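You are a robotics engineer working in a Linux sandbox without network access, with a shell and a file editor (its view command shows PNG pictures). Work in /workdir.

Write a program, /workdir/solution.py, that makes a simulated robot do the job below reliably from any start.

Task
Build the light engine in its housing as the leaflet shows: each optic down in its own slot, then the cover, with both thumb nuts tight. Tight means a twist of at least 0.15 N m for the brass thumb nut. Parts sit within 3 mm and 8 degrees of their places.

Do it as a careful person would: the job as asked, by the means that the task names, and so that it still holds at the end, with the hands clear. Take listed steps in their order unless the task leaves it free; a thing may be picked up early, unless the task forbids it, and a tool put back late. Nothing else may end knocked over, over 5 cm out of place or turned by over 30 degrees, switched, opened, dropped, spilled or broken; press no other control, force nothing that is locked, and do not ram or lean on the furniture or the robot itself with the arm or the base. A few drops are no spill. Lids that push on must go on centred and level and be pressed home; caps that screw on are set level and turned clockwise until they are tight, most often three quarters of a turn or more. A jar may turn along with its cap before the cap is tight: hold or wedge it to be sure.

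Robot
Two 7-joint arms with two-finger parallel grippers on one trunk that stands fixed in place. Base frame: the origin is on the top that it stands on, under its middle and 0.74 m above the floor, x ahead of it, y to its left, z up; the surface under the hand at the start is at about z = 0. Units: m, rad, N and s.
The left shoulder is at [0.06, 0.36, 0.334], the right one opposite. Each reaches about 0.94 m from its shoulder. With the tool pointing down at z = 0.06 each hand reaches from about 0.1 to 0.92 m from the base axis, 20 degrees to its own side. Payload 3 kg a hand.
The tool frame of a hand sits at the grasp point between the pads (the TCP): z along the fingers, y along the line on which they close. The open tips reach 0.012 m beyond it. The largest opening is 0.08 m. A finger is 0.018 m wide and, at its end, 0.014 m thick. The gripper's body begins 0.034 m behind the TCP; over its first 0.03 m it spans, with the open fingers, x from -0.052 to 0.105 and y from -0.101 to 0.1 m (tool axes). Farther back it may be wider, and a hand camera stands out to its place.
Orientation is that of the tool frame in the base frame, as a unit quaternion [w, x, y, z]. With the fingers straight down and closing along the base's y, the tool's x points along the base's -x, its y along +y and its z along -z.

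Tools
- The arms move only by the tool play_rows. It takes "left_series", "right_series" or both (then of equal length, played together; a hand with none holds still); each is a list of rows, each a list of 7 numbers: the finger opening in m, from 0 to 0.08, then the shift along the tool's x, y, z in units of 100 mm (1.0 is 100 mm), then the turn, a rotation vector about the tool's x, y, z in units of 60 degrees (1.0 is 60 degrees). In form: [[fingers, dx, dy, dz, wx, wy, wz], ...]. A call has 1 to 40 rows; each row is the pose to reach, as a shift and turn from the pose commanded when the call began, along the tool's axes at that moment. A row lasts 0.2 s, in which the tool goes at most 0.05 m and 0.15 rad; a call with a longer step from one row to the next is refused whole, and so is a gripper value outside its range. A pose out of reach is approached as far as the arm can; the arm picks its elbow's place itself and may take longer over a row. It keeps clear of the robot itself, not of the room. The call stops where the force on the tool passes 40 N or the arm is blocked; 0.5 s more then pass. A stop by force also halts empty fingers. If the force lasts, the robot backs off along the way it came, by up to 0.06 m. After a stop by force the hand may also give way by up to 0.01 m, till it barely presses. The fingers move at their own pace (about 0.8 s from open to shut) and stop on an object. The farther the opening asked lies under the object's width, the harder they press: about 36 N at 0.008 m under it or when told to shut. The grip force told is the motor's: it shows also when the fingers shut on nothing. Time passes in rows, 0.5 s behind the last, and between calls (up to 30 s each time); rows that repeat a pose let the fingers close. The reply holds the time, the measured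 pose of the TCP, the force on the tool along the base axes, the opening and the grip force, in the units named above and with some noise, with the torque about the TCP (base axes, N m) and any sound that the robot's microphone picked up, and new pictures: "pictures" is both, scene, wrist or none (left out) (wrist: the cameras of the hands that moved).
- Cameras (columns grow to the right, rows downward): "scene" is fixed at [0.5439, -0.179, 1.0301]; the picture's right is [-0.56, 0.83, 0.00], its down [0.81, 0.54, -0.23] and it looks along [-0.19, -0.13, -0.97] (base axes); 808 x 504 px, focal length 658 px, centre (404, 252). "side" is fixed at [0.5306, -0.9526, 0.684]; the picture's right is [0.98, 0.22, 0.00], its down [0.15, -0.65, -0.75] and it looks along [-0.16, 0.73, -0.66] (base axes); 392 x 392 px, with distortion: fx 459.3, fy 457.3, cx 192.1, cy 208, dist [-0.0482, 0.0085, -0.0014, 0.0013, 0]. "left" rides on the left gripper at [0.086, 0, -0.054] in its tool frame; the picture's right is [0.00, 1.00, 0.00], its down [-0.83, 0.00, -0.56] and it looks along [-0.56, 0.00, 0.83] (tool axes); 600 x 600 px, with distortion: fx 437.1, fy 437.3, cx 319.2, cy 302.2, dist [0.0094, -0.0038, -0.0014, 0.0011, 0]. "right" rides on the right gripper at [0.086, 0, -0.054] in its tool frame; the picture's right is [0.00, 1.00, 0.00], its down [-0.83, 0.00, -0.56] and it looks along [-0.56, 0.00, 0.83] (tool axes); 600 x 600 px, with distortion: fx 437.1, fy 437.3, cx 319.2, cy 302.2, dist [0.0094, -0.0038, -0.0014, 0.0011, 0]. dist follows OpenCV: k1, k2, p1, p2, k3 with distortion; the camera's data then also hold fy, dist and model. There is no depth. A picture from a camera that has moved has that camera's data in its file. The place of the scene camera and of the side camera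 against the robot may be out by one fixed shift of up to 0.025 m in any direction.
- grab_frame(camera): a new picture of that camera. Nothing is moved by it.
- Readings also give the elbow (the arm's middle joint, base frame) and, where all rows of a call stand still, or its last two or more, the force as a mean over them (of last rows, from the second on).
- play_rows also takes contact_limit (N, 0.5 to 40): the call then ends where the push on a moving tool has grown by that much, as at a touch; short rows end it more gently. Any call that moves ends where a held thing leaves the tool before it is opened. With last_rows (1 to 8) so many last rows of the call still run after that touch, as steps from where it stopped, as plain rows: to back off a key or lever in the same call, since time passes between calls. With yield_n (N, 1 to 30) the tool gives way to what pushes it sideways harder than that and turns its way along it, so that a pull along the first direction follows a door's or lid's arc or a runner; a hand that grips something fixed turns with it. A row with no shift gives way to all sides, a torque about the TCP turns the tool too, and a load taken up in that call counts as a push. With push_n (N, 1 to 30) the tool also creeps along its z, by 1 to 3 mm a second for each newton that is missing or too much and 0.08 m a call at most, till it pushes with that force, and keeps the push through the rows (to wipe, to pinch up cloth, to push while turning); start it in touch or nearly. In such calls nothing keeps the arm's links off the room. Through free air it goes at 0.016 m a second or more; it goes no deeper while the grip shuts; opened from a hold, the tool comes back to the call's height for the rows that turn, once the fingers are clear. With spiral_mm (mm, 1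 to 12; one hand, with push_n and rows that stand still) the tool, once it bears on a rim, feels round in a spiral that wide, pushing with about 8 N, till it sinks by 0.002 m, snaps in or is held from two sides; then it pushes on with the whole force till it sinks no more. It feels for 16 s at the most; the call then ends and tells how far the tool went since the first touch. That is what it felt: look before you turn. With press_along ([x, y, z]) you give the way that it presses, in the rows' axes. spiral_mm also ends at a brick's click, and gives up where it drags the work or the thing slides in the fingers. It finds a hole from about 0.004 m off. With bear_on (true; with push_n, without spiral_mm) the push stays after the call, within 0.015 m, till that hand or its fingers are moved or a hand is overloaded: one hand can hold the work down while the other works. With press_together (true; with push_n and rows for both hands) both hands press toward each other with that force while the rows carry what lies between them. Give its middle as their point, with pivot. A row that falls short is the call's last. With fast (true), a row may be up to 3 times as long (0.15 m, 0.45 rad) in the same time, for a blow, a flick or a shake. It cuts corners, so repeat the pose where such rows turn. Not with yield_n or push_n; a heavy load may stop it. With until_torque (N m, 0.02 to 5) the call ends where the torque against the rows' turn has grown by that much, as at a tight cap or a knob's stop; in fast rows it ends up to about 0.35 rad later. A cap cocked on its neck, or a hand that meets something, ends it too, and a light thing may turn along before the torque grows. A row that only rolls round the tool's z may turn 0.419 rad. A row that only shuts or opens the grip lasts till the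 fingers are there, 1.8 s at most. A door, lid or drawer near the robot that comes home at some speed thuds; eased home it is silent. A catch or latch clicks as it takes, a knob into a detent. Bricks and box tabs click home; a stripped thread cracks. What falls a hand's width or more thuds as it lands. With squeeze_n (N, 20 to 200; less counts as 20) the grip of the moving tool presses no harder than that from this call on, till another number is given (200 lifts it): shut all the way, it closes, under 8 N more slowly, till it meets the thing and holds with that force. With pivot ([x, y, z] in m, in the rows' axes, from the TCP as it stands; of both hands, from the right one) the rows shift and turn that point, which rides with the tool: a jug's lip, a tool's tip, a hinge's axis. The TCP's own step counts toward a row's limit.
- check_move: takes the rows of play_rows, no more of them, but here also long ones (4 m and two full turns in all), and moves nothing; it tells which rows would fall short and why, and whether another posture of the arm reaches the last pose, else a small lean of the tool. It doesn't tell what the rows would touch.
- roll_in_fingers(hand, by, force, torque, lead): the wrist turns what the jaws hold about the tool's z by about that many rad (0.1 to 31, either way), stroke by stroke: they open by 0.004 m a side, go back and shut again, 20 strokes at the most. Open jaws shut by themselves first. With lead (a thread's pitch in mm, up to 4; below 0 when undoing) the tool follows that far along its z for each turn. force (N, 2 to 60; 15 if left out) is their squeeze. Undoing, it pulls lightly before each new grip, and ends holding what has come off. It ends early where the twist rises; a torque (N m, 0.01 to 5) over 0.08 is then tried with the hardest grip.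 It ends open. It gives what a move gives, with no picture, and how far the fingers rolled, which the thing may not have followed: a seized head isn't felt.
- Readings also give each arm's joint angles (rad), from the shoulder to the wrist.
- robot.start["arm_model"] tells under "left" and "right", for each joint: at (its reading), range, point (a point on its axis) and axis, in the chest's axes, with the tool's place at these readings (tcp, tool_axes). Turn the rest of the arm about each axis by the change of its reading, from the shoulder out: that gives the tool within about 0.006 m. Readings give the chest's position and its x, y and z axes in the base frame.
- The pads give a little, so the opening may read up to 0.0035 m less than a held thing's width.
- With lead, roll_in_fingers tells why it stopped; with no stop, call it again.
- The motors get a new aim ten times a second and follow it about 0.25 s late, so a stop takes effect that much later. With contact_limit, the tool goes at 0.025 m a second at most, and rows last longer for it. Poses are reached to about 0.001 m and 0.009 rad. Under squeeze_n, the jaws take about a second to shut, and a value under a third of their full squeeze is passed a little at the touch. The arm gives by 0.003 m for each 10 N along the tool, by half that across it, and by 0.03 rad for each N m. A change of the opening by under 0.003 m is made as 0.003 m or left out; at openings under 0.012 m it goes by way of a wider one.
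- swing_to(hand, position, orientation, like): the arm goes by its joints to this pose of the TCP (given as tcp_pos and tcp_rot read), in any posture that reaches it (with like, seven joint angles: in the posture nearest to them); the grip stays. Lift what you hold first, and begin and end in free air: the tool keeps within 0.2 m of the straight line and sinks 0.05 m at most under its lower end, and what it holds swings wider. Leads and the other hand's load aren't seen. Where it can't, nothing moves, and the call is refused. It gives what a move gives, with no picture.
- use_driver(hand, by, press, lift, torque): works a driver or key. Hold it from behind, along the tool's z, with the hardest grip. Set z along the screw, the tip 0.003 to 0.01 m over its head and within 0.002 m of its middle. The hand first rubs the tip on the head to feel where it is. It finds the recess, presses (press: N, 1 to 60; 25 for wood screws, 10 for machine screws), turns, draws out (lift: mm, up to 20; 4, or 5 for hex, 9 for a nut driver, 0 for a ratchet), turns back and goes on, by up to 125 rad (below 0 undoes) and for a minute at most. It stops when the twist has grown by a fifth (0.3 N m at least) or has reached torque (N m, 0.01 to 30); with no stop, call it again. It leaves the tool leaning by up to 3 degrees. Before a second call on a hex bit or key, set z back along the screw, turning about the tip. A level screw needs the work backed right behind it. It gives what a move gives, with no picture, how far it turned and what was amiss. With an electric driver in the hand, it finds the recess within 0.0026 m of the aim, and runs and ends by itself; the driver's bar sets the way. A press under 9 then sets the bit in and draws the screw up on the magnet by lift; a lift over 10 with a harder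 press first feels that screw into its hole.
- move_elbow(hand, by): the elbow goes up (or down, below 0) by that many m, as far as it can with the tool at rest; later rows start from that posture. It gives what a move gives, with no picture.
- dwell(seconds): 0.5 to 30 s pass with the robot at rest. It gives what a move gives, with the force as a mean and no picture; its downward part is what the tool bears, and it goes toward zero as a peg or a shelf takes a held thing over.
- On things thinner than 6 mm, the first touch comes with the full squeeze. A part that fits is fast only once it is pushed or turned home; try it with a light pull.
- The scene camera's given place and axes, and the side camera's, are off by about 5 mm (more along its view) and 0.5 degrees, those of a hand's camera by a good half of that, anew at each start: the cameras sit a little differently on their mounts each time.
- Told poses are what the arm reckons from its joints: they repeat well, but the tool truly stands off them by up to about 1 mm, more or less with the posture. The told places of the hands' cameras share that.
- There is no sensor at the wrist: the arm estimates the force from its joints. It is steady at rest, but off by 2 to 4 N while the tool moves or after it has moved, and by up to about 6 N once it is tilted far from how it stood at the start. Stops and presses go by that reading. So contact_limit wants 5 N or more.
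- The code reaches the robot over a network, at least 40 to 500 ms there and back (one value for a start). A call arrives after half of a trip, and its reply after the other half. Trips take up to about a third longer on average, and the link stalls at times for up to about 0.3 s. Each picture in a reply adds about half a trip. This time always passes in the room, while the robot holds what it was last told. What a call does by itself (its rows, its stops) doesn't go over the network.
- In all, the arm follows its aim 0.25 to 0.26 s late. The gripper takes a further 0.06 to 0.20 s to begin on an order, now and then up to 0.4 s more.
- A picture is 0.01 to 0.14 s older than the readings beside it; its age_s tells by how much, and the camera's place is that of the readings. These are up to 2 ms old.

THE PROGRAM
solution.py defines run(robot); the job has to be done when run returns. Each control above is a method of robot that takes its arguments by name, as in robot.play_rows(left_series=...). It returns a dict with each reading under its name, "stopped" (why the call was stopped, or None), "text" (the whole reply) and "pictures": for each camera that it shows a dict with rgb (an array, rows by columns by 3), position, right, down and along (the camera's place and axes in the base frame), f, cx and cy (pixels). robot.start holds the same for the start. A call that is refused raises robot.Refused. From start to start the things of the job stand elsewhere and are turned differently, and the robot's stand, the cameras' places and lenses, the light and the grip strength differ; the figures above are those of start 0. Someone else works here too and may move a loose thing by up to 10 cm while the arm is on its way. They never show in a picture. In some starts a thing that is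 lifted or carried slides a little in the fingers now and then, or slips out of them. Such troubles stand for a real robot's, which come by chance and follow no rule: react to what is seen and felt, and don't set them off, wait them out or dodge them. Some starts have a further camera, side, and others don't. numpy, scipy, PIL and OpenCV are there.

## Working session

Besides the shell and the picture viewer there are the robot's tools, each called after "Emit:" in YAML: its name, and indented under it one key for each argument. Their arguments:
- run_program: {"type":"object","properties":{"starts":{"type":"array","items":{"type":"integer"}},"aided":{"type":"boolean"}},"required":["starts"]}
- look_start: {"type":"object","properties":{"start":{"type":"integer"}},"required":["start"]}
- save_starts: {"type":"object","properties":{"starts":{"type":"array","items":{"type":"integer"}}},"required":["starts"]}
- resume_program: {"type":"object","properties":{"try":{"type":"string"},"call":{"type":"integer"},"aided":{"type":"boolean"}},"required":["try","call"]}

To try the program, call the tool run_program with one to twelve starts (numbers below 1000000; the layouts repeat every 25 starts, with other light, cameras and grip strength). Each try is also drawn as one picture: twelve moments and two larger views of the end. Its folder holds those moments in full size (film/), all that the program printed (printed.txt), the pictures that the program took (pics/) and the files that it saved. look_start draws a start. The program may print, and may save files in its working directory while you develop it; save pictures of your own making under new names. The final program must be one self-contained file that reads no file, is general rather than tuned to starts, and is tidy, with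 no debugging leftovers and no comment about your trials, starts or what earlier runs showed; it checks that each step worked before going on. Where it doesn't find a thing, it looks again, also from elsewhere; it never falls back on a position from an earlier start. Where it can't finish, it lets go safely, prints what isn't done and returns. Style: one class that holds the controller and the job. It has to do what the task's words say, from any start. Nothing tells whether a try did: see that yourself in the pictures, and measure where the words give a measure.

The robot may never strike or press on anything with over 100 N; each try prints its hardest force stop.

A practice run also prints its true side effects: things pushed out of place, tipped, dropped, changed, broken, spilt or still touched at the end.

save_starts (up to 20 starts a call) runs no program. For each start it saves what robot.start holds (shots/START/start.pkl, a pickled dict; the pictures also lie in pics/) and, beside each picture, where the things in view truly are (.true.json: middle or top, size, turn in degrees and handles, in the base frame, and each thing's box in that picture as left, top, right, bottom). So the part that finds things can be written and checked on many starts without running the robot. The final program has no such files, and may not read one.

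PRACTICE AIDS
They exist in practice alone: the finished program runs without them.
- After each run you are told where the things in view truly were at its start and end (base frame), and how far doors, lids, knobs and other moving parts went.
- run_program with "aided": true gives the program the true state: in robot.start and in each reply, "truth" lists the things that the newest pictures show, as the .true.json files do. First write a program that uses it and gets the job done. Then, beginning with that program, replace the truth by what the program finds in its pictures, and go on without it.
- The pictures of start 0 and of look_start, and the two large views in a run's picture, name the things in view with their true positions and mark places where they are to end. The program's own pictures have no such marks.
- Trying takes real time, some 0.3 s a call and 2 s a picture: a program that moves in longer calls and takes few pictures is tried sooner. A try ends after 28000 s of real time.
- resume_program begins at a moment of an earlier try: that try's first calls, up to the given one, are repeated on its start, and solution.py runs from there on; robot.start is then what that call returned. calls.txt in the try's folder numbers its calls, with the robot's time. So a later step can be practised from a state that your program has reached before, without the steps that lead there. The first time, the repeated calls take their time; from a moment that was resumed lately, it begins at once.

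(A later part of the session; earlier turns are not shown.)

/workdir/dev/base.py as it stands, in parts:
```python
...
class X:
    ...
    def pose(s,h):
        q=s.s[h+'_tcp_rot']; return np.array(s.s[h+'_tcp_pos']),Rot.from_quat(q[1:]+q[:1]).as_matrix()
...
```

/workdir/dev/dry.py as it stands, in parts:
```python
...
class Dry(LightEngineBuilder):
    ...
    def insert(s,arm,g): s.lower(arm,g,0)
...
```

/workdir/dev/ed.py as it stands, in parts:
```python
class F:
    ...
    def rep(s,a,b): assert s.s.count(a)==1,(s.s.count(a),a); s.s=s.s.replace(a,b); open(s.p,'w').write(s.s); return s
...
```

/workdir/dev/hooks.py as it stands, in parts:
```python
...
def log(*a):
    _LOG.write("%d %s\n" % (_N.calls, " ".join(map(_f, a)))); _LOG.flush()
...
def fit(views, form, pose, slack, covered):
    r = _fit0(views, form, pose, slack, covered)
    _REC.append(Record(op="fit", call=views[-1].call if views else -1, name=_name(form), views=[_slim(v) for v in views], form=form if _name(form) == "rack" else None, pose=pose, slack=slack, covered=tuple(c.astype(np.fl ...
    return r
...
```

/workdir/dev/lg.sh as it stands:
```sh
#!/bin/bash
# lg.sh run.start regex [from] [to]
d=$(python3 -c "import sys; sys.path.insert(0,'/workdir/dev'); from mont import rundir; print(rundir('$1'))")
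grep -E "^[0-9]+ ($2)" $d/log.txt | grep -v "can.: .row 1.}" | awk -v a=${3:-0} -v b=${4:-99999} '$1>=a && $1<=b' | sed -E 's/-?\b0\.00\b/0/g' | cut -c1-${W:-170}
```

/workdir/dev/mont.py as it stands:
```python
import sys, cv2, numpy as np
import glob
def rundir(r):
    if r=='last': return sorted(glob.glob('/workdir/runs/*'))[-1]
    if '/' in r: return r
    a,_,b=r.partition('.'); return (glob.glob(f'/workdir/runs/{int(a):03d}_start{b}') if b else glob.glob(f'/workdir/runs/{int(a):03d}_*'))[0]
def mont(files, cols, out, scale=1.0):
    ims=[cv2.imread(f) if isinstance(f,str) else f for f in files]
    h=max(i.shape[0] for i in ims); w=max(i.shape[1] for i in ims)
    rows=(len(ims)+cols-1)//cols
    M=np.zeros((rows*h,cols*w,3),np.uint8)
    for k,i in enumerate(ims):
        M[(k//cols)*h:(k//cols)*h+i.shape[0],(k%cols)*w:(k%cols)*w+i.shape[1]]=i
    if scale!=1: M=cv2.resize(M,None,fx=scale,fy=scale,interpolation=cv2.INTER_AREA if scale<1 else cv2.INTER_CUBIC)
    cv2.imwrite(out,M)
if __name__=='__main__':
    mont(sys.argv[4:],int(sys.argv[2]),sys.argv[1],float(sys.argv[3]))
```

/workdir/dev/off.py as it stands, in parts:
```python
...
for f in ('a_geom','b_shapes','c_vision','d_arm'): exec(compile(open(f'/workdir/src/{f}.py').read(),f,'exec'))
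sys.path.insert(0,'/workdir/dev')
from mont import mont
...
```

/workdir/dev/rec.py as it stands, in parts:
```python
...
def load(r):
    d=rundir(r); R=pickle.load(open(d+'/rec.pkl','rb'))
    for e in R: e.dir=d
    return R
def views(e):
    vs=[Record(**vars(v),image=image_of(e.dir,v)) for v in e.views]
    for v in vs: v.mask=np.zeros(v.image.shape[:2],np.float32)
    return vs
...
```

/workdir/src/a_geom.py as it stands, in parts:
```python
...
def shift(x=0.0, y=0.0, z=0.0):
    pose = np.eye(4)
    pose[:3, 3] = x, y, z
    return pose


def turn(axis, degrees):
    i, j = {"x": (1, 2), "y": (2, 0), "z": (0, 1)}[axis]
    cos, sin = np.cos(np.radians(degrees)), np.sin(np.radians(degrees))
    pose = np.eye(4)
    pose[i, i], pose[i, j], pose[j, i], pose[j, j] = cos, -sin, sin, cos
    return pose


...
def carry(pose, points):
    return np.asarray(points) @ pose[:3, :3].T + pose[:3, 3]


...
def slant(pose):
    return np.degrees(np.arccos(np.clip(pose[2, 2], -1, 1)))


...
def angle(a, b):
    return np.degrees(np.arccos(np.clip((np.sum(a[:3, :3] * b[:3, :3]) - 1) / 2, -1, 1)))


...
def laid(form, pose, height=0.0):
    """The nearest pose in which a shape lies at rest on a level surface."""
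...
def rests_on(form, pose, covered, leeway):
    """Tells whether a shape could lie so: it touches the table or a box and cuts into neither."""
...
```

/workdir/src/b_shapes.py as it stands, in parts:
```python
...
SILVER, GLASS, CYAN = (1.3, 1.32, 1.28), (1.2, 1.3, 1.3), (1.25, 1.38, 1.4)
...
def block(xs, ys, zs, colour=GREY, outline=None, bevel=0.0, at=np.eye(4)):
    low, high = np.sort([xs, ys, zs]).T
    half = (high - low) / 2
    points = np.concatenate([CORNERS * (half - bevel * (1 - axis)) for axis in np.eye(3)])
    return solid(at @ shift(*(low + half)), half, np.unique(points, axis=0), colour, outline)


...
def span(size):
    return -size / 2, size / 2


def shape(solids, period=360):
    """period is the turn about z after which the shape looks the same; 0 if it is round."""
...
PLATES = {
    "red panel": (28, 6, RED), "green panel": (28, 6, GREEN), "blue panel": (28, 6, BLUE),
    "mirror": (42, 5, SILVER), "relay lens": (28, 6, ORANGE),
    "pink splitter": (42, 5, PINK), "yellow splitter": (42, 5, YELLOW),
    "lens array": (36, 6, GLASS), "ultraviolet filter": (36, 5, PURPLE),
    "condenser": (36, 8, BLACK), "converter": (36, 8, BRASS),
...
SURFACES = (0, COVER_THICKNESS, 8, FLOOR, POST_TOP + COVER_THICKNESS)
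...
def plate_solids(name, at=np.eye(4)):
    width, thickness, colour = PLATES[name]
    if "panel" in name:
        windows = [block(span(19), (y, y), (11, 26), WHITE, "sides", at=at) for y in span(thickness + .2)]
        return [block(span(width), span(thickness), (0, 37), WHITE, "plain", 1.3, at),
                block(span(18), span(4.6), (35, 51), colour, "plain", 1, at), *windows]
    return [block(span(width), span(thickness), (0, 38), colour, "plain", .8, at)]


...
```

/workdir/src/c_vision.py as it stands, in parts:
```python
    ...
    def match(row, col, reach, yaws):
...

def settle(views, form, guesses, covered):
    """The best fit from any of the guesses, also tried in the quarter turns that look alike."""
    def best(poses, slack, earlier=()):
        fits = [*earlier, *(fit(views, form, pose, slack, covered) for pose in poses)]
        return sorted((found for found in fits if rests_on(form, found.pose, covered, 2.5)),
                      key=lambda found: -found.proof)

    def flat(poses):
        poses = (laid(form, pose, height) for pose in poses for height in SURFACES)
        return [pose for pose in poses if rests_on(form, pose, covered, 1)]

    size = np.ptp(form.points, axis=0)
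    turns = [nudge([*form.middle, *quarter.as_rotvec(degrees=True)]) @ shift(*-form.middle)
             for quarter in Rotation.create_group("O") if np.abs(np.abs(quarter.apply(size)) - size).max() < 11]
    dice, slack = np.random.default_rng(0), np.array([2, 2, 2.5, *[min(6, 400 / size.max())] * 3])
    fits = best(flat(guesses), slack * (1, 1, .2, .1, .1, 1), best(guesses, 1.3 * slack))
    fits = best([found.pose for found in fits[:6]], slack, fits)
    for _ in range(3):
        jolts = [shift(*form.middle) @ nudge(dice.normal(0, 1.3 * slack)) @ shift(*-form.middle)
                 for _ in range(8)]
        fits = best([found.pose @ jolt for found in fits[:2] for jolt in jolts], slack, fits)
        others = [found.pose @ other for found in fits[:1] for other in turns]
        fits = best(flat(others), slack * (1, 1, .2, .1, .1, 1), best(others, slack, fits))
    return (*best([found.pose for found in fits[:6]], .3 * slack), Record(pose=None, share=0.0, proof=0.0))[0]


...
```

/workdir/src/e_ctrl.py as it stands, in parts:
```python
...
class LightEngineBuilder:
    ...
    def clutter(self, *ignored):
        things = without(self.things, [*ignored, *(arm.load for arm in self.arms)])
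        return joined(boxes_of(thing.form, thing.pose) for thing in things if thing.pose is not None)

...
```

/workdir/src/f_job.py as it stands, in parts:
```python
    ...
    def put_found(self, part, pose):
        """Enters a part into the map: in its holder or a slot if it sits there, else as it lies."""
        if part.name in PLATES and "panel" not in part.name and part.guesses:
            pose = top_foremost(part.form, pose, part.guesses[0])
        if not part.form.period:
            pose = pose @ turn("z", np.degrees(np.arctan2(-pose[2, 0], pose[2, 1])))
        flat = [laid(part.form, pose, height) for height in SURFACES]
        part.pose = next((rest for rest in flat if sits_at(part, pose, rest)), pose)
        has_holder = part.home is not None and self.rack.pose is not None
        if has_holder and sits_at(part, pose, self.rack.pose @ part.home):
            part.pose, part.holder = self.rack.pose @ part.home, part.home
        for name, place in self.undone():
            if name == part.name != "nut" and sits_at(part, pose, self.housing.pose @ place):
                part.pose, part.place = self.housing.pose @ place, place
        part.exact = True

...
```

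View /workdir/view/m1.png

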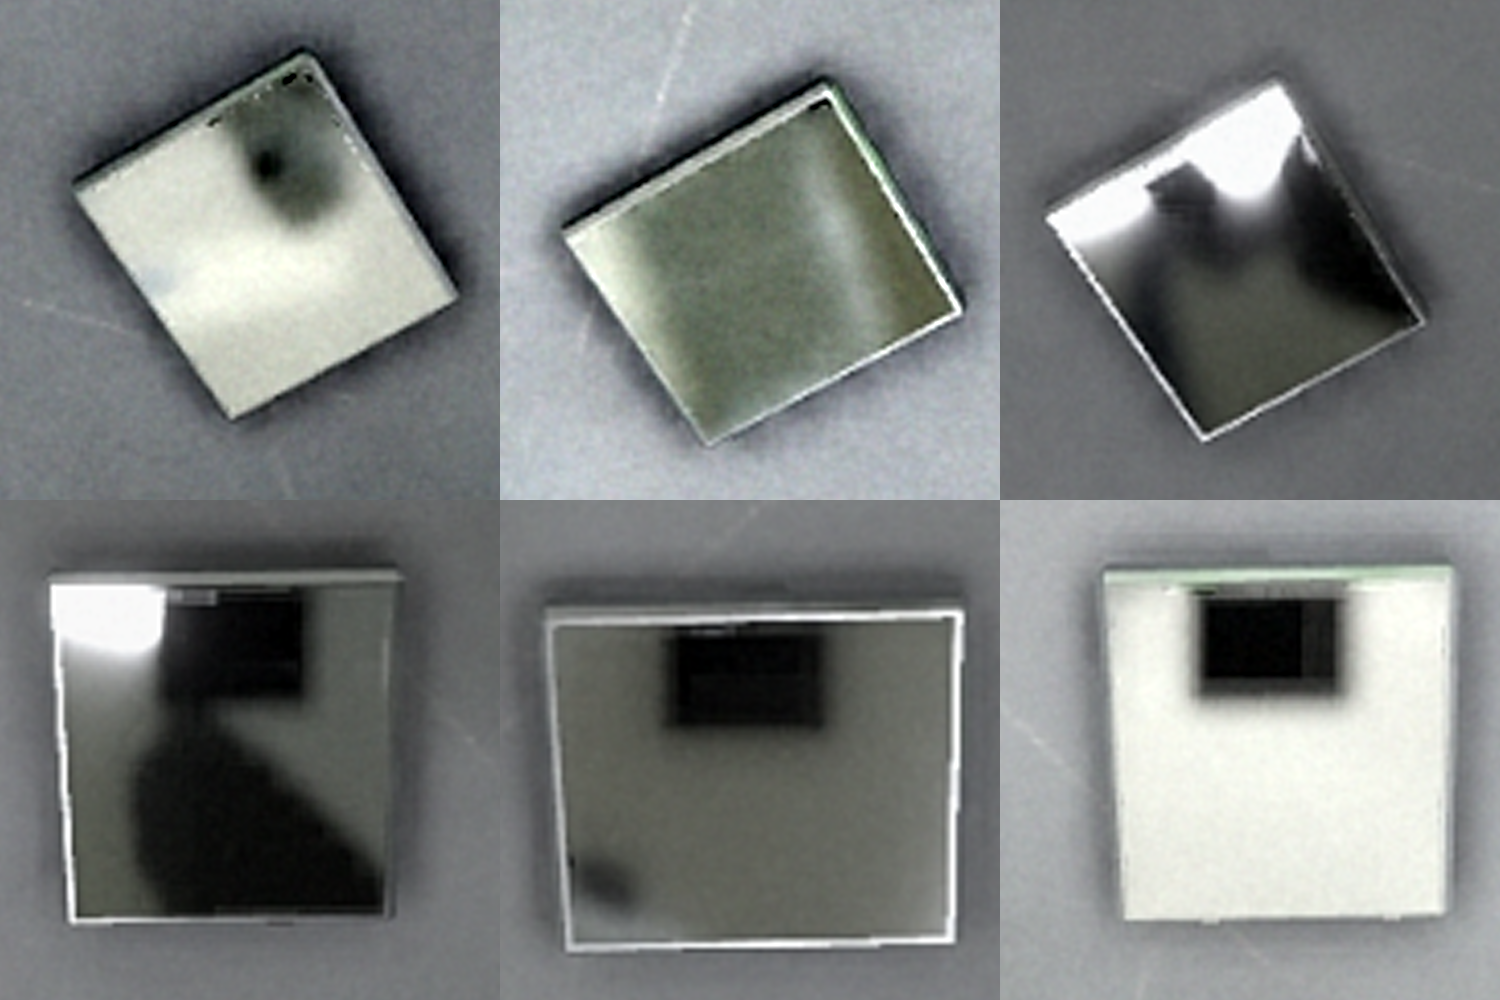

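```bash
cd /workdir && cat dev/off.py | head -30; cat > /tmp/c.py <<'E'
import sys; sys.path.insert(0,'/workdir/dev')
from rec import *
R=load('39.32')
def mk(inset,bev):
    s=[block(span(42),span(5),(0,38),SILVER,"plain",bev)]
    if inset is not None: s+=[block(span(42-2*inset),(y,y),(inset,38-inset),SILVER,"plain") for y in span(5.2)]
    return shape(s,180)
forms={'old':mk(None,.8),'f.3':mk(.3,.8),'f.6':mk(.6,.8),'f1':mk(1,.8),'f1.4':mk(1.4,.8)}
for c in (312,347,382,422,461,497,536,557,594,624,654):
    e=[e for e in R if e.op=='fit' and e.call==c and e.name=='mirror'][-1]; vs=views(e); out=[]
    for n,f in forms.items():
        res=[]
        for q in (0,90):
            p=laid(f,e.out@shift(*f.middle)@turn('y',q)@shift(*-f.middle))
            for _ in range(3): r=fit(vs,f,p,(2,2,.5,.6,.6,6),e.covered); p=laid(f,r.pose)
            res.append(r)
        out.append('%s %.2f/%.2f z%.1f'%(n,res[0].share,res[1].share,carry(max(res,key=lambda r:r.share).pose,f.middle)[2]))
    print(c,' | '.join(out))
E
python3 /tmp/c.py
```

```text
import json,glob,time,sys,pickle
for f in ('a_geom','b_shapes','c_vision','d_arm'): exec(compile(open(f'/workdir/src/{f}.py').read(),f,'exec'))
sys.path.insert(0,'/workdir/dev')
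from mont import mont
np.set_printoptions(precision=2,suppress=True,linewidth=170)
MOUNT=shift(86,0,-54); MOUNT[:3,:3]=np.array([[0,1,0],[-.827,0,-.5622],[-.5622,0,.827]]).T
NONE=joined([])
def mk(png,delta=np.eye(4),gap=80,table=None):
    p=json.load(open(png[:-4]+'.json')); im=cv2.imread(png)[...,::-1].astype(np.float32)
    T=shift(*np.array(p['position'])*1e3); T[:3,:3]=Rotation.from_matrix(np.array([p['right'],p['down'],p['along']]).T).as_matrix()
    v=Record(image=im,told=T,frame=T@delta,fx=p['f'],fy=p.get('fy',p['f']),cx=p['cx'],cy=p['cy'],dist=p.get('dist',[0]*5),robot=NONE)
    v.table=np.median(im.reshape(-1,3),0) if table is None else np.array(table,np.float32)
    if 'left' in png or 'right' in png:
        v.tool=T@inv(MOUNT); b=boxes_of(hand_shape(gap),v.tool); v.robot=(b[0][:6],b[1][:6])
    return v
def ps(T):
    e=Rotation.from_matrix(T[:3,:3]).as_euler('xyz',degrees=True); return '[%.2f %.2f %.2f | %.2f %.2f %.2f]'%(*T[:3,3],*e)
def draw(v,items,z=1,cov=NONE):
    im=cv2.resize(v.image[...,::-1].clip(0,255).astype(np.uint8),None,fx=z,fy=z,interpolation=cv2.INTER_CUBIC)
    for form,T in items:
        for p in outline_samples(v,form,T,joined([cov,v.robot])).pixels: cv2.circle(im,tuple(np.round(((p+.5)*z-.5)*4).astype(int).tolist()),3,(0,255,0),-1,8,2)
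    return im
312 old 0.59/0.55 z2.1 | f.3 0.76/0.56 z1.9 | f.6 0.74/0.58 z2.3 | f1 0.69/0.46 z2.8 | f1.4 0.64/0.49 z2.4
347 old 0.62/0.49 z3.0 | f.3 0.74/0.53 z2.9 | f.6 0.73/0.50 z3.3 | f1 0.70/0.51 z3.5 | f1.4 0.63/0.48 z3.6
382 old 0.65/0.60 z2.8 | f.3 0.75/0.57 z2.7 | f.6 0.77/0.55 z3.0 | f1 0.72/0.52 z2.7 | f1.4 0.69/0.55 z2.8
422 old 0.61/0.57 z2.2 | f.3 0.81/0.52 z2.0 | f.6 0.75/0.55 z2.2 | f1 0.67/0.50 z2.6 | f1.4 0.60/0.48 z2.8
461 old 0.58/0.56 z1.9 | f.3 0.69/0.58 z1.7 | f.6 0.74/0.51 z2.0 | f1 0.68/0.51 z2.7 | f1.4 0.58/0.46 z2.4
497 old 0.56/0.54 z2.6 | f.3 0.70/0.51 z1.9 | f.6 0.71/0.51 z2.3 | f1 0.72/0.50 z2.9 | f1.4 0.56/0.44 z3.2
536 old 0.55/0.51 z3.0 | f.3 0.52/0.66 z2.1 | f.6 0.53/0.62 z1.4 | f1 0.53/0.68 z2.0 | f1.4 0.47/0.58 z2.5
557 old 0.63/0.48 z3.1 | f.3 0.75/0.55 z3.2 | f.6 0.79/0.61 z3.5 | f1 0.73/0.60 z3.1 | f1.4 0.54/0.45 z3.2
594 old 0.57/0.54 z3.1 | f.3 0.51/0.71 z1.6 | f.6 0.52/0.70 z2.2 | f1 0.49/0.68 z2.8 | f1.4 0.47/0.58 z3.1
624 old 0.61/0.61 z3.1 | f.3 0.60/0.71 z1.9 | f.6 0.56/0.72 z2.3 | f1 0.50/0.67 z2.7 | f1.4 0.47/0.60 z3.8
654 old 0.60/0.55 z1.7 | f.3 0.72/0.53 z1.4 | f.6 0.75/0.51 z1.7 | f1 0.69/0.52 z2.5 | f1.4 0.59/0.49 z2.7
```

```bash
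cd /workdir && cat > /tmp/c2.py <<'E'
import sys,re; sys.path.insert(0,'/workdir/dev')
from rec import *
def mk(name,inset):
    w,t,c=PLATES[name]; s=[block(span(w),span(t),(0,38),c,"plain",.8)]
    if inset is not None: s+=[block(span(w-2*inset),(y,y),(inset,38-inset),c,"plain") for y in span(t+.2)]
    return shape(s,180)
for st in sys.argv[1:]:
    R=load('39.'+st)
    for l in open(rundir('39.'+st)+'/log.txt'):
        m=re.match(r'(\d+) examined ([a-z ]+) \d',l)
        if not m or m[2] not in PLATES or 'panel' in m[2]: continue
        c,n=int(m[1]),m[2]
        es=[e for e in R if e.op=='fit' and e.call==c and e.name==n]
        if not es: continue
        e=max(es[-6:],key=lambda e:e.support); vs=views(e); out=[]
        for inset in (None,.6):
            f=mk(n,inset); r=settle(vs,f,[e.out],e.covered)
            if r.pose is None: out.append('none'); continue
            p=r.pose@shift(*f.middle)@turn('y',90)@shift(*-f.middle)
            for _ in range(2): q=fit(vs,f,p,(2,2,.5,.6,.6,6),e.covered); p=q.pose
            out.append('%.2f/%.2f z%.1f n%.0f sl%.0f'%(r.share,q.share,carry(r.pose,f.middle)[2],np.degrees(np.arccos(abs(r.pose[2,1]))),slant(r.pose)))
        print(st,c,n,' | '.join(out),flush=True)
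E
(timeout 560 python3 /tmp/c2.py 32 25 28 > /tmp/o1 2>&1 &  timeout 560 python3 /tmp/c2.py 29 31 33 35 37 39 41 45 51 > /tmp/o2 2>&1; wait); cat /tmp/o1 /tmp/o2
```

```text
32 249 mirror 0.74/0.67 z47.6 n65 sl155 | 0.69/0.55 z50.4 n72 sl18
32 276 mirror 0.75/0.64 z15.9 n16 sl74 | 0.77/0.55 z16.1 n16 sl74
32 312 mirror 0.62/0.65 z3.3 n3 sl87 | 0.77/0.58 z2.1 n3 sl88
32 347 mirror 0.71/0.60 z7.3 n8 sl98 | 0.75/0.55 z3.6 n3 sl87
32 382 mirror 0.76/0.54 z7.4 n12 sl78 | 0.83/0.55 z1.7 n3 sl91
32 422 mirror 0.70/0.59 z5.2 n7 sl84 | 0.78/0.55 z2.6 n4 sl94
32 461 mirror 0.65/0.59 z5.8 n13 sl102 | 0.76/0.57 z1.0 n2 sl91
32 497 mirror 0.62/0.58 z3.3 n6 sl95 | 0.74/0.49 z2.4 n3 sl89
35 263 yellow splitter 0.92/0.58 z26.7 n90 sl0 | 0.84/0.59 z26.8 n90 sl0
37 427 condenser 0.83/0.59 z9.3 n14 sl95 | 0.82/0.64 z9.4 n14 sl94
37 460 condenser 0.88/0.62 z4.2 n1 sl89 | 0.85/0.53 z4.4 n1 sl89
37 502 condenser 0.96/0.61 z3.7 n2 sl89 | 0.94/0.54 z3.7 n1 sl89
37 533 condenser 0.96/0.65 z19.1 n90 sl0 | 0.80/0.56 z19.4 n90 sl1
37 670 mirror 0.78/0.70 z30.5 n88 sl2 | 0.84/0.67 z30.0 n88 sl2
39 409 lens array 0.91/0.73 z31.4 n90 sl180 | 0.88/0.75 z31.1 n90 sl180
39 656 lens array 0.76/0.57 z31.6 n88 sl2 | 0.75/0.63 z31.5 n88 sl3
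41 226 mirror 0.82/0.56 z31.0 n87 sl3 | 0.76/0.62 z30.6 n87 sl3
51 511 relay lens 0.91/0.35 z19.0 n90 sl0 | 0.77/0.36 z19.0 n90 sl0
```

```bash
cd /workdir && cat > /tmp/c3.py <<'E'
import sys,re; sys.path.insert(0,'/workdir/dev')
from rec import *
def mk(name,inset):
    w,t,c=PLATES[name]; s=[block(span(w),span(t),(0,38),c,"plain",.8)]
    if inset is not None: s+=[block(span(w-2*inset),(y,y),(inset,38-inset),c,"plain") for y in span(t+.2)]
    return shape(s,180)
F=[mk('mirror',None),mk('mirror',.6)]
for st in sys.argv[1:]:
    R=load('39.'+st); o={'seat':[],'locate':[]}
    for e in R:
        if e.op!='fit' or e.name!='mirror': continue
        k='seat' if tuple(e.slack[:3])==(1.5,1.5,3) else 'locate' if e.slack[2]==0 and e.slack[0] in(.4,3) else None
        if not k: continue
        vs=views(e); rs=[fit(vs,f,e.pose,e.slack,e.covered) for f in F]
        o[k].append([r.share if k=='seat' else r.support for r in rs]+[norm(carry(r.pose,F[0].middle)-carry(e.pose,F[0].middle)) for r in rs]+[angle(r.pose,e.pose) for r in rs])
    for k,a in o.items():
        a=np.array(a); print(st,k,len(a),'min',a.min(0)[:2],'mean',a.mean(0),'max',a.max(0)[2:],flush=True)
E
(timeout 560 python3 /tmp/c3.py 32 25 28 29 31 33 > /tmp/o1 2>&1 &  timeout 560 python3 /tmp/c3.py  35 37 39 41 45 51 > /tmp/o2 2>&1; wait); cat /tmp/o1 /tmp/o2 | sort -k2,2
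```

```text
25 locate 3 min [0.75 0.76] mean [0.85 0.83 0.38 0.37 0.06 0.03] max [0.61 0.42 0.08 0.04]
28 locate 3 min [0.77 0.67] mean [0.85 0.79 0.37 0.29 0.04 0.07] max [0.67 0.32 0.08 0.12]
29 locate 3 min [0.77 0.85] mean [0.89 0.89 0.26 0.25 0.05 0.11] max [0.38 0.3  0.11 0.18]
31 locate 3 min [0.78 0.67] mean [0.84 0.83 0.22 0.29 0.09 0.07] max [0.48 0.39 0.16 0.08]
32 locate 17 min [0.4  0.34] mean [0.62 0.61 0.43 0.51 0.33 0.47] max [1.33 1.19 0.98 1.51]
33 locate 3 min [0.82 0.87] mean [0.89 0.91 0.2  0.28 0.09 0.13] max [0.27 0.32 0.14 0.21]
35 locate 3 min [0.68 0.77] mean [0.77 0.81 0.51 0.29 0.04 0.07] max [0.68 0.34 0.08 0.11]
37 locate 3 min [0.78 0.83] mean [0.85 0.89 0.16 0.23 0.13 0.13] max [0.2  0.34 0.16 0.18]
39 locate 3 min [0.76 0.8 ] mean [0.81 0.81 0.19 0.34 0.13 0.17] max [0.24 0.46 0.22 0.26]
41 locate 3 min [0.72 0.75] mean [0.75 0.81 0.38 0.28 0.13 0.16] max [0.77 0.46 0.22 0.23]
45 locate 3 min [0.8  0.82] mean [0.89 0.89 0.22 0.31 0.13 0.11] max [0.3  0.33 0.25 0.18]
51 locate 3 min [0.8  0.86] mean [0.82 0.89 0.17 0.15 0.13 0.03] max [0.26 0.22 0.14 0.04]
25 seat 6 min [0.55 0.58] mean [0.74 0.69 1.1  0.99 2.24 2.2 ] max [1.68 1.19 4.46 3.6 ]
28 seat 6 min [0.59 0.63] mean [0.75 0.73 0.75 0.93 1.73 1.75] max [0.97 1.47 3.16 2.82]
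29 seat 6 min [0.63 0.63] mean [0.74 0.73 0.86 0.87 2.27 1.81] max [1.53 1.37 4.08 2.83]
31 seat 6 min [0.61 0.59] mean [0.72 0.72 0.72 0.73 1.21 1.71] max [1.03 1.41 3.21 3.09]
32 seat 3 min [0.69 0.69] mean [0.78 0.77 0.91 0.84 2.27 2.07] max [1.07 0.91 2.67 2.15]
33 seat 6 min [0.64 0.66] mean [0.78 0.76 0.91 0.98 2.08 2.26] max [1.27 2.35 3.34 3.48]
35 seat 6 min [0.67 0.68] mean [0.77 0.78 0.7  0.71 1.16 1.42] max [1.18 1.17 2.55 2.46]
37 seat 6 min [0.58 0.61] mean [0.73 0.74 1.3  1.27 1.78 1.8 ] max [1.88 2.33 2.96 2.63]
39 seat 6 min [0.61 0.62] mean [0.71 0.72 1.21 0.99 2.01 2.21] max [1.57 1.34 3.69 3.71]
41 seat 6 min [0.58 0.59] mean [0.71 0.73 0.98 1.03 2.1  1.95] max [2.02 1.56 2.97 2.78]
45 seat 6 min [0.62 0.68] mean [0.73 0.75 1.32 1.51 1.82 1.83] max [2.2  2.56 2.49 2.61]
51 seat 6 min [0.67 0.61] mean [0.7  0.72 1.16 1.03 2.59 2.46] max [1.28 1.31 3.2  2.92]
```

```bash
cd /workdir && cat dev/ed.py && python3 - <<'E'
import sys; sys.path.insert(0,'dev')
from ed import *
F('b').rep('''    return [block(span(width), span(thickness), (0, 38), colour, "plain", .8, at)]
''','''    # A mirror's narrow sides show their surroundings; the rims of its faces stand out better.
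    rims = [block(span(width - 1.2), (y, y), (.6, 37.4), colour, "plain", at=at)
            for y in span(thickness + .2) if name == "mirror"]
    return [block(span(width), span(thickness), (0, 38), colour, "plain", .8, at), *rims]
''')
F('c').rep('''    def flat(poses):
        poses = (laid(form, pose, height) for pose in poses for height in SURFACES)
        return [pose for pose in poses if rests_on(form, pose, covered, 1)]

''','''    def flat(poses):
        return [rest for pose in poses for rest in flat_poses(form, pose, covered)]

''')
F('c').rep('''def settle(views''','''def flat_poses(form, pose, covered):
    """The poses over or under the given one in which a shape lies flat on something."""
    rests = (laid(form, pose, height) for height in SURFACES)
    return [rest for rest in rests if rests_on(form, rest, covered, 1)]


def settle(views''')
F('f').rep('''        flat = [laid(part.form, pose, height) for height in SURFACES]
''','''        flat = flat_poses(part.form, pose, self.clutter(part))
''')
E
grep -n "flat_poses" src/*.py; W=150 dev/lg.sh 39.32 "SETBACK|found|STOP s|extra|END|REFUSED|CRASH|option|gripped|examined|STEP" 896 2000 | head -70
```

```text
class F:
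    def __init__(s,n): import glob; s.p=glob.glob(f'/workdir/src/{n}_*.py')[0] if len(n)==1 else '/workdir/'+n; s.s=open(s.p).read()
    def rep(s,a,b): assert s.s.count(a)==1,(s.s.count(a),a); s.s=s.s.replace(a,b); open(s.p,'w').write(s.s); return s
    def cut(s,a,z,b): i=s.s.index(a); j=s.s.index(z,i+1); s.s=s.s[:i]+b+s.s[j:]; open(s.p,'w').write(s.s); return s
src/c_vision.py:350:def flat_poses(form, pose, covered):
src/c_vision.py:364:        return [rest for pose in poses for rest in flat_poses(form, pose, covered)]
src/f_job.py:63:        flat = flat_poses(part.form, pose, self.clutter(part))
896 gripped 35.20 [-1.20 0.90 1.30] [0.26 -0.48 -0.79 | 0.21 -0.44 -0.10]
978 examined ultraviolet filter 6 0.68 79.21 [-9.84 -100.37 4.55 | 87.88 -6.20 -32.24]
978 found ultraviolet filter slant 92 [-394.30 -153.62 4.10]   
980 option left ultraviolet filter 72.36 [16.53 -13.29 19.00 | 90.00 0 -130.79] 38.00 [-98, 488, 20, 110, -40, 16] [-58, 277, 16, 43, 1, 49]
986 extra {'left hand out of reach, approached as far as the arm can': "row 2 (row 2: the arm would meet the robot's body; short by 0.004 m and 0.035 
992 gripped 0 [0.50 -0.80 -1.60] [0.04 0.35 -0.06 | -0.23 -0.02 -0.38]
994 SETBACK the fingers did not close on the ultraviolet filter
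1032 examined ultraviolet filter 3 0.78 51.58 [-39.16 -140.08 1.61 | -89.98 -0.57 -42.85]
1032 found ultraviolet filter slant 90 [-391.84 -164.91 1.33]   
1053 option left cover 14.96 [0 0 19.00 | 180.00 0 90.00] 70.00 [-71, 406, 19, 66, 0, 0] [-49, 434, 19, 4, 0, 0]
1060 gripped 69.50 [0.60 0.60 -1.30] [-0.10 -0.24 -0.40 | 0.10 -0.05 -0.04]
1086 examined cover 3 0.93 355.27 [346.19 33.91 1.68 | -0.12 0.49 -179.74]
1086 found cover slant 0 [-240.20 210.92 8.87]   
1112 SETBACK no hand can get at the ultraviolet filter
1147 examined ultraviolet filter 3 0.77 46.15 [-37.45 -140.04 4.40 | -92.25 -1.21 -42.05]
1147 found ultraviolet filter slant 90 [-390.90 -163.71 1.33]   
1165 option left ultraviolet filter 55.69 [-5.00 -13.50 19.00 | 90.00 0 -152.00] 38.00 [-100, 490, 16, 103, -24, 15] [-79, 482, 16, 94, -21, 18]
1175 gripped 61.50 [0.70 -0.20 -0.80] [0.18 0.42 -5.57 | 0.17 -0.01 0.32]
1177 SETBACK the fingers did not close on the ultraviolet filter
1213 examined ultraviolet filter 3 0.80 51.40 [-37.68 -139.98 4.37 | -92.32 -0.90 -42.31]
1213 found ultraviolet filter slant 90 [-391.02 -163.82 1.33]   
1269 SETBACK no hand can get at the ultraviolet filter
1368 examined ultraviolet filter 4 0.82 70.65 [-38.33 -140.87 3.57 | -92.18 -1.02 -41.82]
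1368 found ultraviolet filter slant 90 [-391.02 -164.92 1.33]   
1392 SETBACK no hand can get at the ultraviolet filter
1488 examined ultraviolet filter 4 0.81 69.99 [-13.38 -112.62 1.60 | 87.52 -1.23 -41.61]
1488 found ultraviolet filter slant 90 [-391.20 -165.20 1.33]   
1511 SETBACK no hand can get at the ultraviolet filter
1596 examined ultraviolet filter 5 0.60 40.30 [-38.91 -140.62 3.12 | -93.41 -2.99 -41.38]
1596 found ultraviolet filter slant 90 [-391.71 -165.17 1.33]   
1620 SETBACK no hand can get at the ultraviolet filter
1696 examined ultraviolet filter 5 0.76 80.86 [-12.88 -112.26 2.11 | 87.50 -0.81 -42.14]
1696 found ultraviolet filter slant 90 [-391.27 -164.60 1.33]   
1721 SETBACK no hand can get at the ultraviolet filter
1814 examined ultraviolet filter 4 0.80 66.90 [-38.44 -140.83 3.36 | -92.28 -1.12 -41.92]
1814 found ultraviolet filter slant 90 [-391.09 -164.97 1.33]   
1838 SETBACK no hand can get at the ultraviolet filter
1931 examined ultraviolet filter 4 0.82 70.65 [-13.17 -112.53 1.94 | 87.63 -1.38 -41.44]
1931 found ultraviolet filter slant 90 [-391.07 -164.99 1.33]   
1957 SETBACK no hand can get at the ultraviolet filter
```

```bash
cd /workdir && for r in 39.35 39.37; do echo == $r; W=130 dev/lg.sh $r "SETBACK|found|STOP s|extra|END|REFUSED|CRASH" | head -30; done; W=140 dev/lg.sh 39.35 "option|gripped|locate|examined|STEP|seek obj" 385 440; W=140 dev/lg.sh 39.35 "seek obj|MAP obj"
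```

```text
== 39.35
252 STOP stopped in row 7 (right hand): the held thing left the tool; the commanded pose is now the measured one
254 SETBACK the yellow splitter slipped out of the fingers
263 found yellow splitter slant 0 [275.40 -86.56 26.68] holder  
401 SETBACK the fingers did not close on the objective
410 found objective slant 0 [85.06 -134.89 20.25]   
433 found objective slant 0 [180.09 120.19 20.01]   
463 found objective slant 0 [0 -52.75 32.00]  placed 
573 END sim 1410.20 cpu 100.73 wall 227.44
== 39.37
407 STOP stopped in row 7 (right hand): the held thing left the tool; the commanded pose is now the measured one
409 SETBACK the condenser slipped out of the fingers
427 found condenser slant 85 [232.42 -123.33 8.77]   
440 STOP stopped in row 6 (right hand): the held thing left the tool; the commanded pose is now the measured one
442 SETBACK the condenser slipped out of the fingers
460 found condenser slant 90 [68.46 185.57 3.63]   
502 found condenser slant 90 [-239.58 -59.16 4.20]   
533 found condenser slant 0 [91.02 180.73 18.60]   
598 found objective slant 0 [90.70 179.70 19.60]   
670 found mirror slant 0 [53.00 68.00 31.00]  placed 
770 END sim 1804.50 cpu 218.73 wall 260.05
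387 STEP objective
393 option right objective 33.92 [0 -15.00 22.00 | -180.00 -15.00 -90.00] 33.50 [-14, 280, 22, -91, 11, 10] [6, 262, 34, -6, -9, 12]
395 locate objective 0.50 243 [337.94 -435.03 0 | 0 0 -148.65] [-1.01 -4.29 0 | 0 0 1.48]
399 gripped 43.00 [1.20 0.30 0.40] [0.28 0.14 0.08 | 0.02 0.02 -0.09]
410 examined objective 3 0.78 169.99 [333.43 -440.79 39.57 | -179.93 0.18 -162.28]
412 option right objective 28.24 [0 -9.50 27.75 | 180.00 15.00 -90.00] 34.00 [-18, 291, 28, 81, 12, 9] [3, 526, 28, 72, 13, 7]
414 locate objective 0.58 195 [333.62 -440.95 0 | 0 0 17.88] [0.07 -0.18 0 | 0 0 0.17]
418 gripped 33.30 [2.20 -0.20 0] [-0.14 -0.47 -0.74 | -0.01 -0.06 0.08]
433 examined objective 3 0.82 181.35 [580.85 -327.56 39.44 | -179.35 0.57 -149.93]
435 option right objective 37.53 [0 -15.00 22.00 | -180.00 -15.00 -90.00] 33.50 [2, 529, 22, 73, -13, -7] [6, 262, 34, -6, -9, 12]
437 locate objective 0.69 235 [581.23 -327.71 0 | 0 0 30.21] [0.06 -0.09 0 | 0 0 0.14]
42 seek objective 0.60 0.52 56 [328.99 -398.64 0 | 0 0 -13.35]
42 seek objective 0.60 0.52 52 [330.38 -398.95 0 | 0 0 163.84]
45 seek objective 0.72 0.72 29 [339.41 -439.11 0 | 0 0 -150.34]
45 seek objective 0.72 0.69 29 [340.22 -439.52 0 | 0 0 29.00]
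45 seek objective 0.72 0.76 29 [339.20 -439.25 0 | 0 0 -150.13]
45 seek objective 0.72 0.62 29 [340.15 -439.58 0 | 0 0 29.03]
52 MAP objective [339.20 -439.25 0 | 0 0 -150.13]
```

```bash
cd /workdir && for r in 39.29 39.51; do echo == $r; W=150 dev/lg.sh $r "SETBACK|found|STOP s|extra|END|REFUSED|CRASH|unw" | grep -v "twist rose" | head -40; done
```

```text
== 39.29
310 unwind [-0.813, -0.131, 1.047, 2.836, -0.162, 0.328, -1.707] [-8.13 35.24 -2.05]
313 unwound [-0.433, -0.461, 0.339, 2.388, 0.159, 1.185, -0.131]
370 unwind [-0.393, -0.321, 1.318, 2.78, 0.463, 0.675, -0.557] [-77.09 67.58 -17.27]
374 unwound [0.354, -0.459, -0.361, 2.381, -0.169, 1.199, 0.15]
475 STOP stopped in row 5 (left hand): the force on the tool passed its limit at 40 N (the readings are from after the stop); the commanded pose is no
501 found objective slant 0 [-2.82 181.47 19.57]   
626 SETBACK the nut is not where it was
629 REFUSED swing_to it found no way there; nothing moved
639 extra {'left hand out of reach, approached as far as the arm can': "row 4 (row 4: the arm would meet the robot's body; short by 0.032 m and 0.0 ra
640 extra {'left hand out of reach, approached as far as the arm can': "row 1 (row 1: the arm would meet the robot's body; short by 0.035 m and 0.0 ra
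652 REFUSED swing_to it found no way there; nothing moved
689 found nut slant 0 [-379.98 -122.71 7.88]   
689 unwind [0.469, 0.553, 1.052, 2.4, -0.672, 0.637, -1.613] [151.12 3.71 -38.72]
700 unwound [0.293, -0.445, 0.293, 2.381, 0.134, 1.19, -0.113]
742 found nut slant 0 [-0.10 180.72 7.67]   
755 SETBACK the fingers did not close on the nut
764 found nut slant 0 [-0.71 181.45 7.67]   
801 END sim 1756.50 cpu 232.38 wall 333.23
== 39.51
95 SETBACK the prism is not where it was
120 found prism slant 0 [25.72 -135.15 17.17]   
144 STOP stopped in row 17 (right hand): the arm was blocked (forearm on something outside); the commanded pose is now the measured one
144 extra {'the right forearm leant on something, up to 34 N': ''}
148 STOP stopped in row 3 (right hand): the arm was blocked (forearm on something outside); the commanded pose is now the measured one
148 extra {'the right forearm leant on something, up to 42 N': ''}
149 extra {'right hand out of reach, approached as far as the arm can': 'row 1', 'the right forearm leant on something, up to 6 N': ''}
173 found prism slant 0 [90.53 209.84 17.38]   
191 STOP stopped in row 4 (right hand): the arm was blocked (forearm on something outside); the commanded pose is now the measured one
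191 extra {'the right forearm leant on something, up to 25 N': ''}
194 SETBACK the fingers did not close on the prism
220 found prism slant 0 [90.47 210.33 17.38]   
288 found red panel slant 0 [178.49 179.54 26.14]   
367 found blue panel slant 0 [179.87 180.37 26.14]   
511 found relay lens slant 0 [179.77 179.48 19.64]   
625 found yellow splitter slant 0 [89.23 210.61 19.33]   
717 found lens array slant 0 [178.67 179.74 19.64]   
878 found objective slant 0 [179.15 179.36 20.64]   
940 STOP stopped in row 3 (left hand): the held thing left the tool; the commanded pose is now the measured one
942 SETBACK the cover slipped out of the fingers
951 found cover slant 0 [-266.85 -151.78 8.11]   
962 STOP stopped in row 4 (left hand): the held thing left the tool; the commanded pose is now the measured one
964 SETBACK the cover slipped out of the fingers
974 found cover slant 0 [-266.53 -150.58 8.11]   
985 STOP stopped in row 3 (left hand): the held thing left the tool; the commanded pose is now the measured one
987 SETBACK the cover slipped out of the fingers
996 found cover slant 0 [-266.71 -148.91 8.11]   
1094 found nut slant 0 [179.08 179.50 8.74]   
1142 END sim 2258.80 cpu 445.30 wall 398.10
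```

```bash
cd /workdir; W=170 dev/lg.sh 39.51 "." 118 200 | grep -v "short\|cal \|seek" | head -60; W=170 dev/lg.sh 39.51 "option|gripped|locate|STOP" 925 1010
```

```text
120 examined prism 6 0.86 383.55 [166.76 274.22 0.31 | -0.31 0.16 -115.57]
120 found prism slant 0 [25.72 -135.15 17.17]   
121 takes prism 0 164
123 option right prism 32.68 [0 0 37.75 | 180.00 28.00 90.00] 26.00 [80, 643, 38, 29, 27, -8] [48, 462, 38, -63, -9, -27]
124 elbow right [0.721, 0.597, 0.597, 2.192, -0.19, 0.188, -0.661] 101.28 [313.40 204.96 557.80]
125 raised [1.143, 0.503, 0.253, 2.164, 0.567, 0.234, -1.223] 24.55 80.10
128 locate prism 0.97 247 [166.39 274.06 0 | 0 0 -115.56] [0.26 -0.36 0 | 0 0 0.01]
132 gripped 25.20 [1.40 -0.10 0.90] [-0.36 -0.27 -0.20 | 0.06 -0.02 0.03]
135 elbow right [0.719, 0.579, 0.579, 2.051, 0.239, 0.478, -1.445] 79.39 [315.79 206.65 562.01]
136 raised [0.86, 0.539, 0.44, 2.04, 0.401, 0.503, -1.555] 53.94 25.20
142 elbow right [-0.065, 0.442, 0.77, 2.482, -2.075, 0.377, 2.075] 102.55 [382.53 339.68 595.24]
143 raised [-0.063, 0.442, 0.768, 2.482, -2.073, 0.377, 2.072] 102.58 25.20
144 STOP stopped in row 17 (right hand): the arm was blocked (forearm on something outside); the commanded pose is now the measured one
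144 extra {'the right forearm leant on something, up to 34 N': ''}
144 elbow right [-0.283, 0.707, 0.956, 2.477, -2.131, 0.6, 1.953] 182.64 [375.38 415.73 545.41]
145 raised [-0.134, 0.602, 0.826, 2.456, -2.135, 0.494, 2.044] 141.25 25.20
145 lowered 2.80 [-2.09 0.55 -2.06 | 0.11 0.38 0.01] [-0.20 -1.50 0.70] [-0.134, 0.602, 0.826, 2.456]
146 lowered 0.30 [0.21 0.14 -0.45 | -0.03 -0.03 0.02] [0 -2.00 4.70] [-0.293, 0.721, 0.96, 2.48]
148 STOP stopped in row 3 (right hand): the arm was blocked (forearm on something outside); the commanded pose is now the measured one
148 extra {'the right forearm leant on something, up to 42 N': ''}
148 elbow right [-0.358, 0.703, 1.03, 2.519, -2.126, 0.621, 1.936] 192.19 [387.91 422.52 549.26]
149 extra {'right hand out of reach, approached as far as the arm can': 'row 1', 'the right forearm leant on something, up to 6 N': ''}
149 raised [-0.164, 0.56, 0.859, 2.491, -2.135, 0.48, 2.063] 137.53 32.20
151 elbow right [-0.236, 0.55, 0.915, 2.501, -1.957, 0.442, 1.939] 150.02 [385.62 379.40 578.35]
152 raised [0.045, 0.429, 0.648, 2.473, -1.972, 0.293, 2.054] 96.35 32.20
153 elbow right [0.01, 0.347, 0.663, 2.543, -1.36, 0.202, 1.592] 94.37 [394.32 318.05 610.38]
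154 raised [0.295, 0.29, 0.384, 2.56, -1.241, 0.112, 1.525] 61.39 32.20
159 unroll [-0.276, -0.141, 1.119, 2.433, 0.286, 0.904, 0.532] [50.15 452.53 219.70 -89.05 5.90 6.11] 255.70
160 unrolled [0.724, -0.066, 0.12, 2.442, 0.14, 0.874, 0.644] [-0.11 0.09 -0.02 | -0.22 -0.24 -0.02] 258.10 32.20
173 rack 0.84 180 [111.09 69.68 -0.09 | 0 0 -136.94]
173 examined prism 3 0.81 162.95 [366.22 -14.75 0.37 | 0.66 0.04 120.13]
173 found prism slant 0 [90.53 209.84 17.38]   
175 option right prism 33.27 [0 0 26.00 | 180.00 30.00 90.00] 26 [48, 462, 26, -63, -9, -28] [68, 600, 38, -68, -12, -28]
179 unroll [0.36, -0.239, 0.529, 2.737, -0.049, 0.269, -0.909] [48.78 456.65 228.30 12.17 -6.87 -19.80] 308.00
180 unrolled [0.649, -0.211, 0.199, 2.728, -0.276, 0.283, -0.749] [-0.22 -0.41 -0.04 | 0 0 0] 309.30 79.80
182 unroll [-0.539, -0.037, 1.241, 2.649, -1.587, 0.058, 1.635] [49.32 442.64 165.60 -57.34 -9.75 -27.63] 312.90
183 unrolled [-0.01, -0.017, 0.714, 2.651, -1.595, 0.08, 1.63] [-0.07 -0.46 -0.27 | 0.08 -0.09 -0.28] 315.70 79.80
184 elbow right [-0.33, 0.571, 1.025, 2.569, -2.166, 0.557, 2.068] 156.99 [395.50 390.73 578.38]
185 raised [-0.328, 0.571, 1.023, 2.569, -2.166, 0.557, 2.068] 157.04 79.80
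186 elbow right [-0.354, 0.59, 1.044, 2.574, -2.166, 0.574, 2.053] 163.89 [397.60 397.16 575.39]
187 raised [-0.319, 0.56, 1.014, 2.569, -2.169, 0.546, 2.077] 153.13 79.80
188 locate prism 0.74 258 [366.62 -14.63 0 | 0 0 119.35] [-0.11 -0.20 0 | 0 0 -0.78]
191 STOP stopped in row 4 (right hand): the arm was blocked (forearm on something outside); the commanded pose is now the measured one
191 extra {'the right forearm leant on something, up to 25 N': ''}
191 elbow right [-0.351, 0.73, 1.028, 2.532, -2.196, 0.681, 1.998] 195.59 [384.49 426.14 542.34]
192 raised [-0.26, 0.648, 0.953, 2.517, -2.197, 0.606, 2.068] 165.65 49.90
192 gripped 49.90 [-0.40 -0.20 0.90] [-0.03 0.68 -21.11 | 0.36 0.03 -0.26]
194 SETBACK the fingers did not close on the prism
196 elbow right [-0.497, 0.555, 1.192, 2.615, -1.939, 0.545, 1.913] 172.13 [421.67 398.10 587.37]
197 raised [-0.253, 0.367, 0.963, 2.587, -1.941, 0.361, 2.03] 106.36 49.90
198 elbow right [-0.304, 0.307, 0.99, 2.615, -1.401, 0.267, 1.635] 102.65 [424.80 327.02 623.29]
199 raised [-0.136, 0.248, 0.826, 2.621, -1.34, 0.201, 1.609] 79.03 49.90
200 elbow right [-0.497, 0.278, 1.264, 2.615, -0.576, 0.419, 1.098] 93.41 [443.12 319.86 632.65]
931 option left cover 16.44 [0 0 19.50 | 180.00 0 0] 10 [24, 327, 20, -32, 0, 0] [-28, 354, 70, -62, 0, 0]
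933 locate cover 0.98 540 [359.48 493.73 0 | 0 0 126.51] [0.65 -1.45 0 | 0 0 -0.11]
936 STOP touch
937 gripped 9.40 [1.40 0.10 -1.40] [0.83 -0.49 0 | 0.15 0.31 0.10]
940 STOP stopped in row 3 (left hand): the held thing left the tool; the commanded pose is now the measured one
953 option left cover 17.74 [0 0 21.50 | 180.00 -15.00 180.00] 10 [24, 329, 22, 148, -15, -3] [-28, 354, 72, 118, -14, 4]
955 locate cover 0.90 454 [360.31 493.06 0 | 0 0 126.66] [-0.24 0.87 0 | 0 0 -0.07]
959 gripped 9.40 [0.50 1.00 -0.60] [0.03 0.26 -0.10 | -0.11 -0.04 0.24]
962 STOP stopped in row 4 (left hand): the held thing left the tool; the commanded pose is now the measured one
976 option left cover 22.46 [0 0 21.50 | 180.00 15.00 0] 10 [24, 329, 22, -31, -15, -4] [-28, 354, 72, -62, -14, 4]
978 locate cover 0.95 539 [361.05 492.36 0 | 0 0 127.39] [0 0.56 0 | 0 0 -0.14]
982 gripped 9.40 [1.30 1.30 0] [0.17 0.32 -0.05 | 0.14 -0.06 0.19]
985 STOP stopped in row 3 (left hand): the held thing left the tool; the commanded pose is now the measured one
998 option left cover 26.44 [0 0 21.50 | 180.00 -15.00 0] 10 [24, 330, 22, -31, 15, 4] [-28, 354, 72, -62, 15, -4]
1000 locate cover 0.97 452 [362.62 490.91 0 | 0 0 127.59] [-0.47 0.60 0 | 0 0 -0.05]
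1004 gripped 9.40 [1.70 2.20 -1.40] [-0.39 0.69 -0.62 | 0.07 -0.04 -0.09]
1009 STOP touch
```

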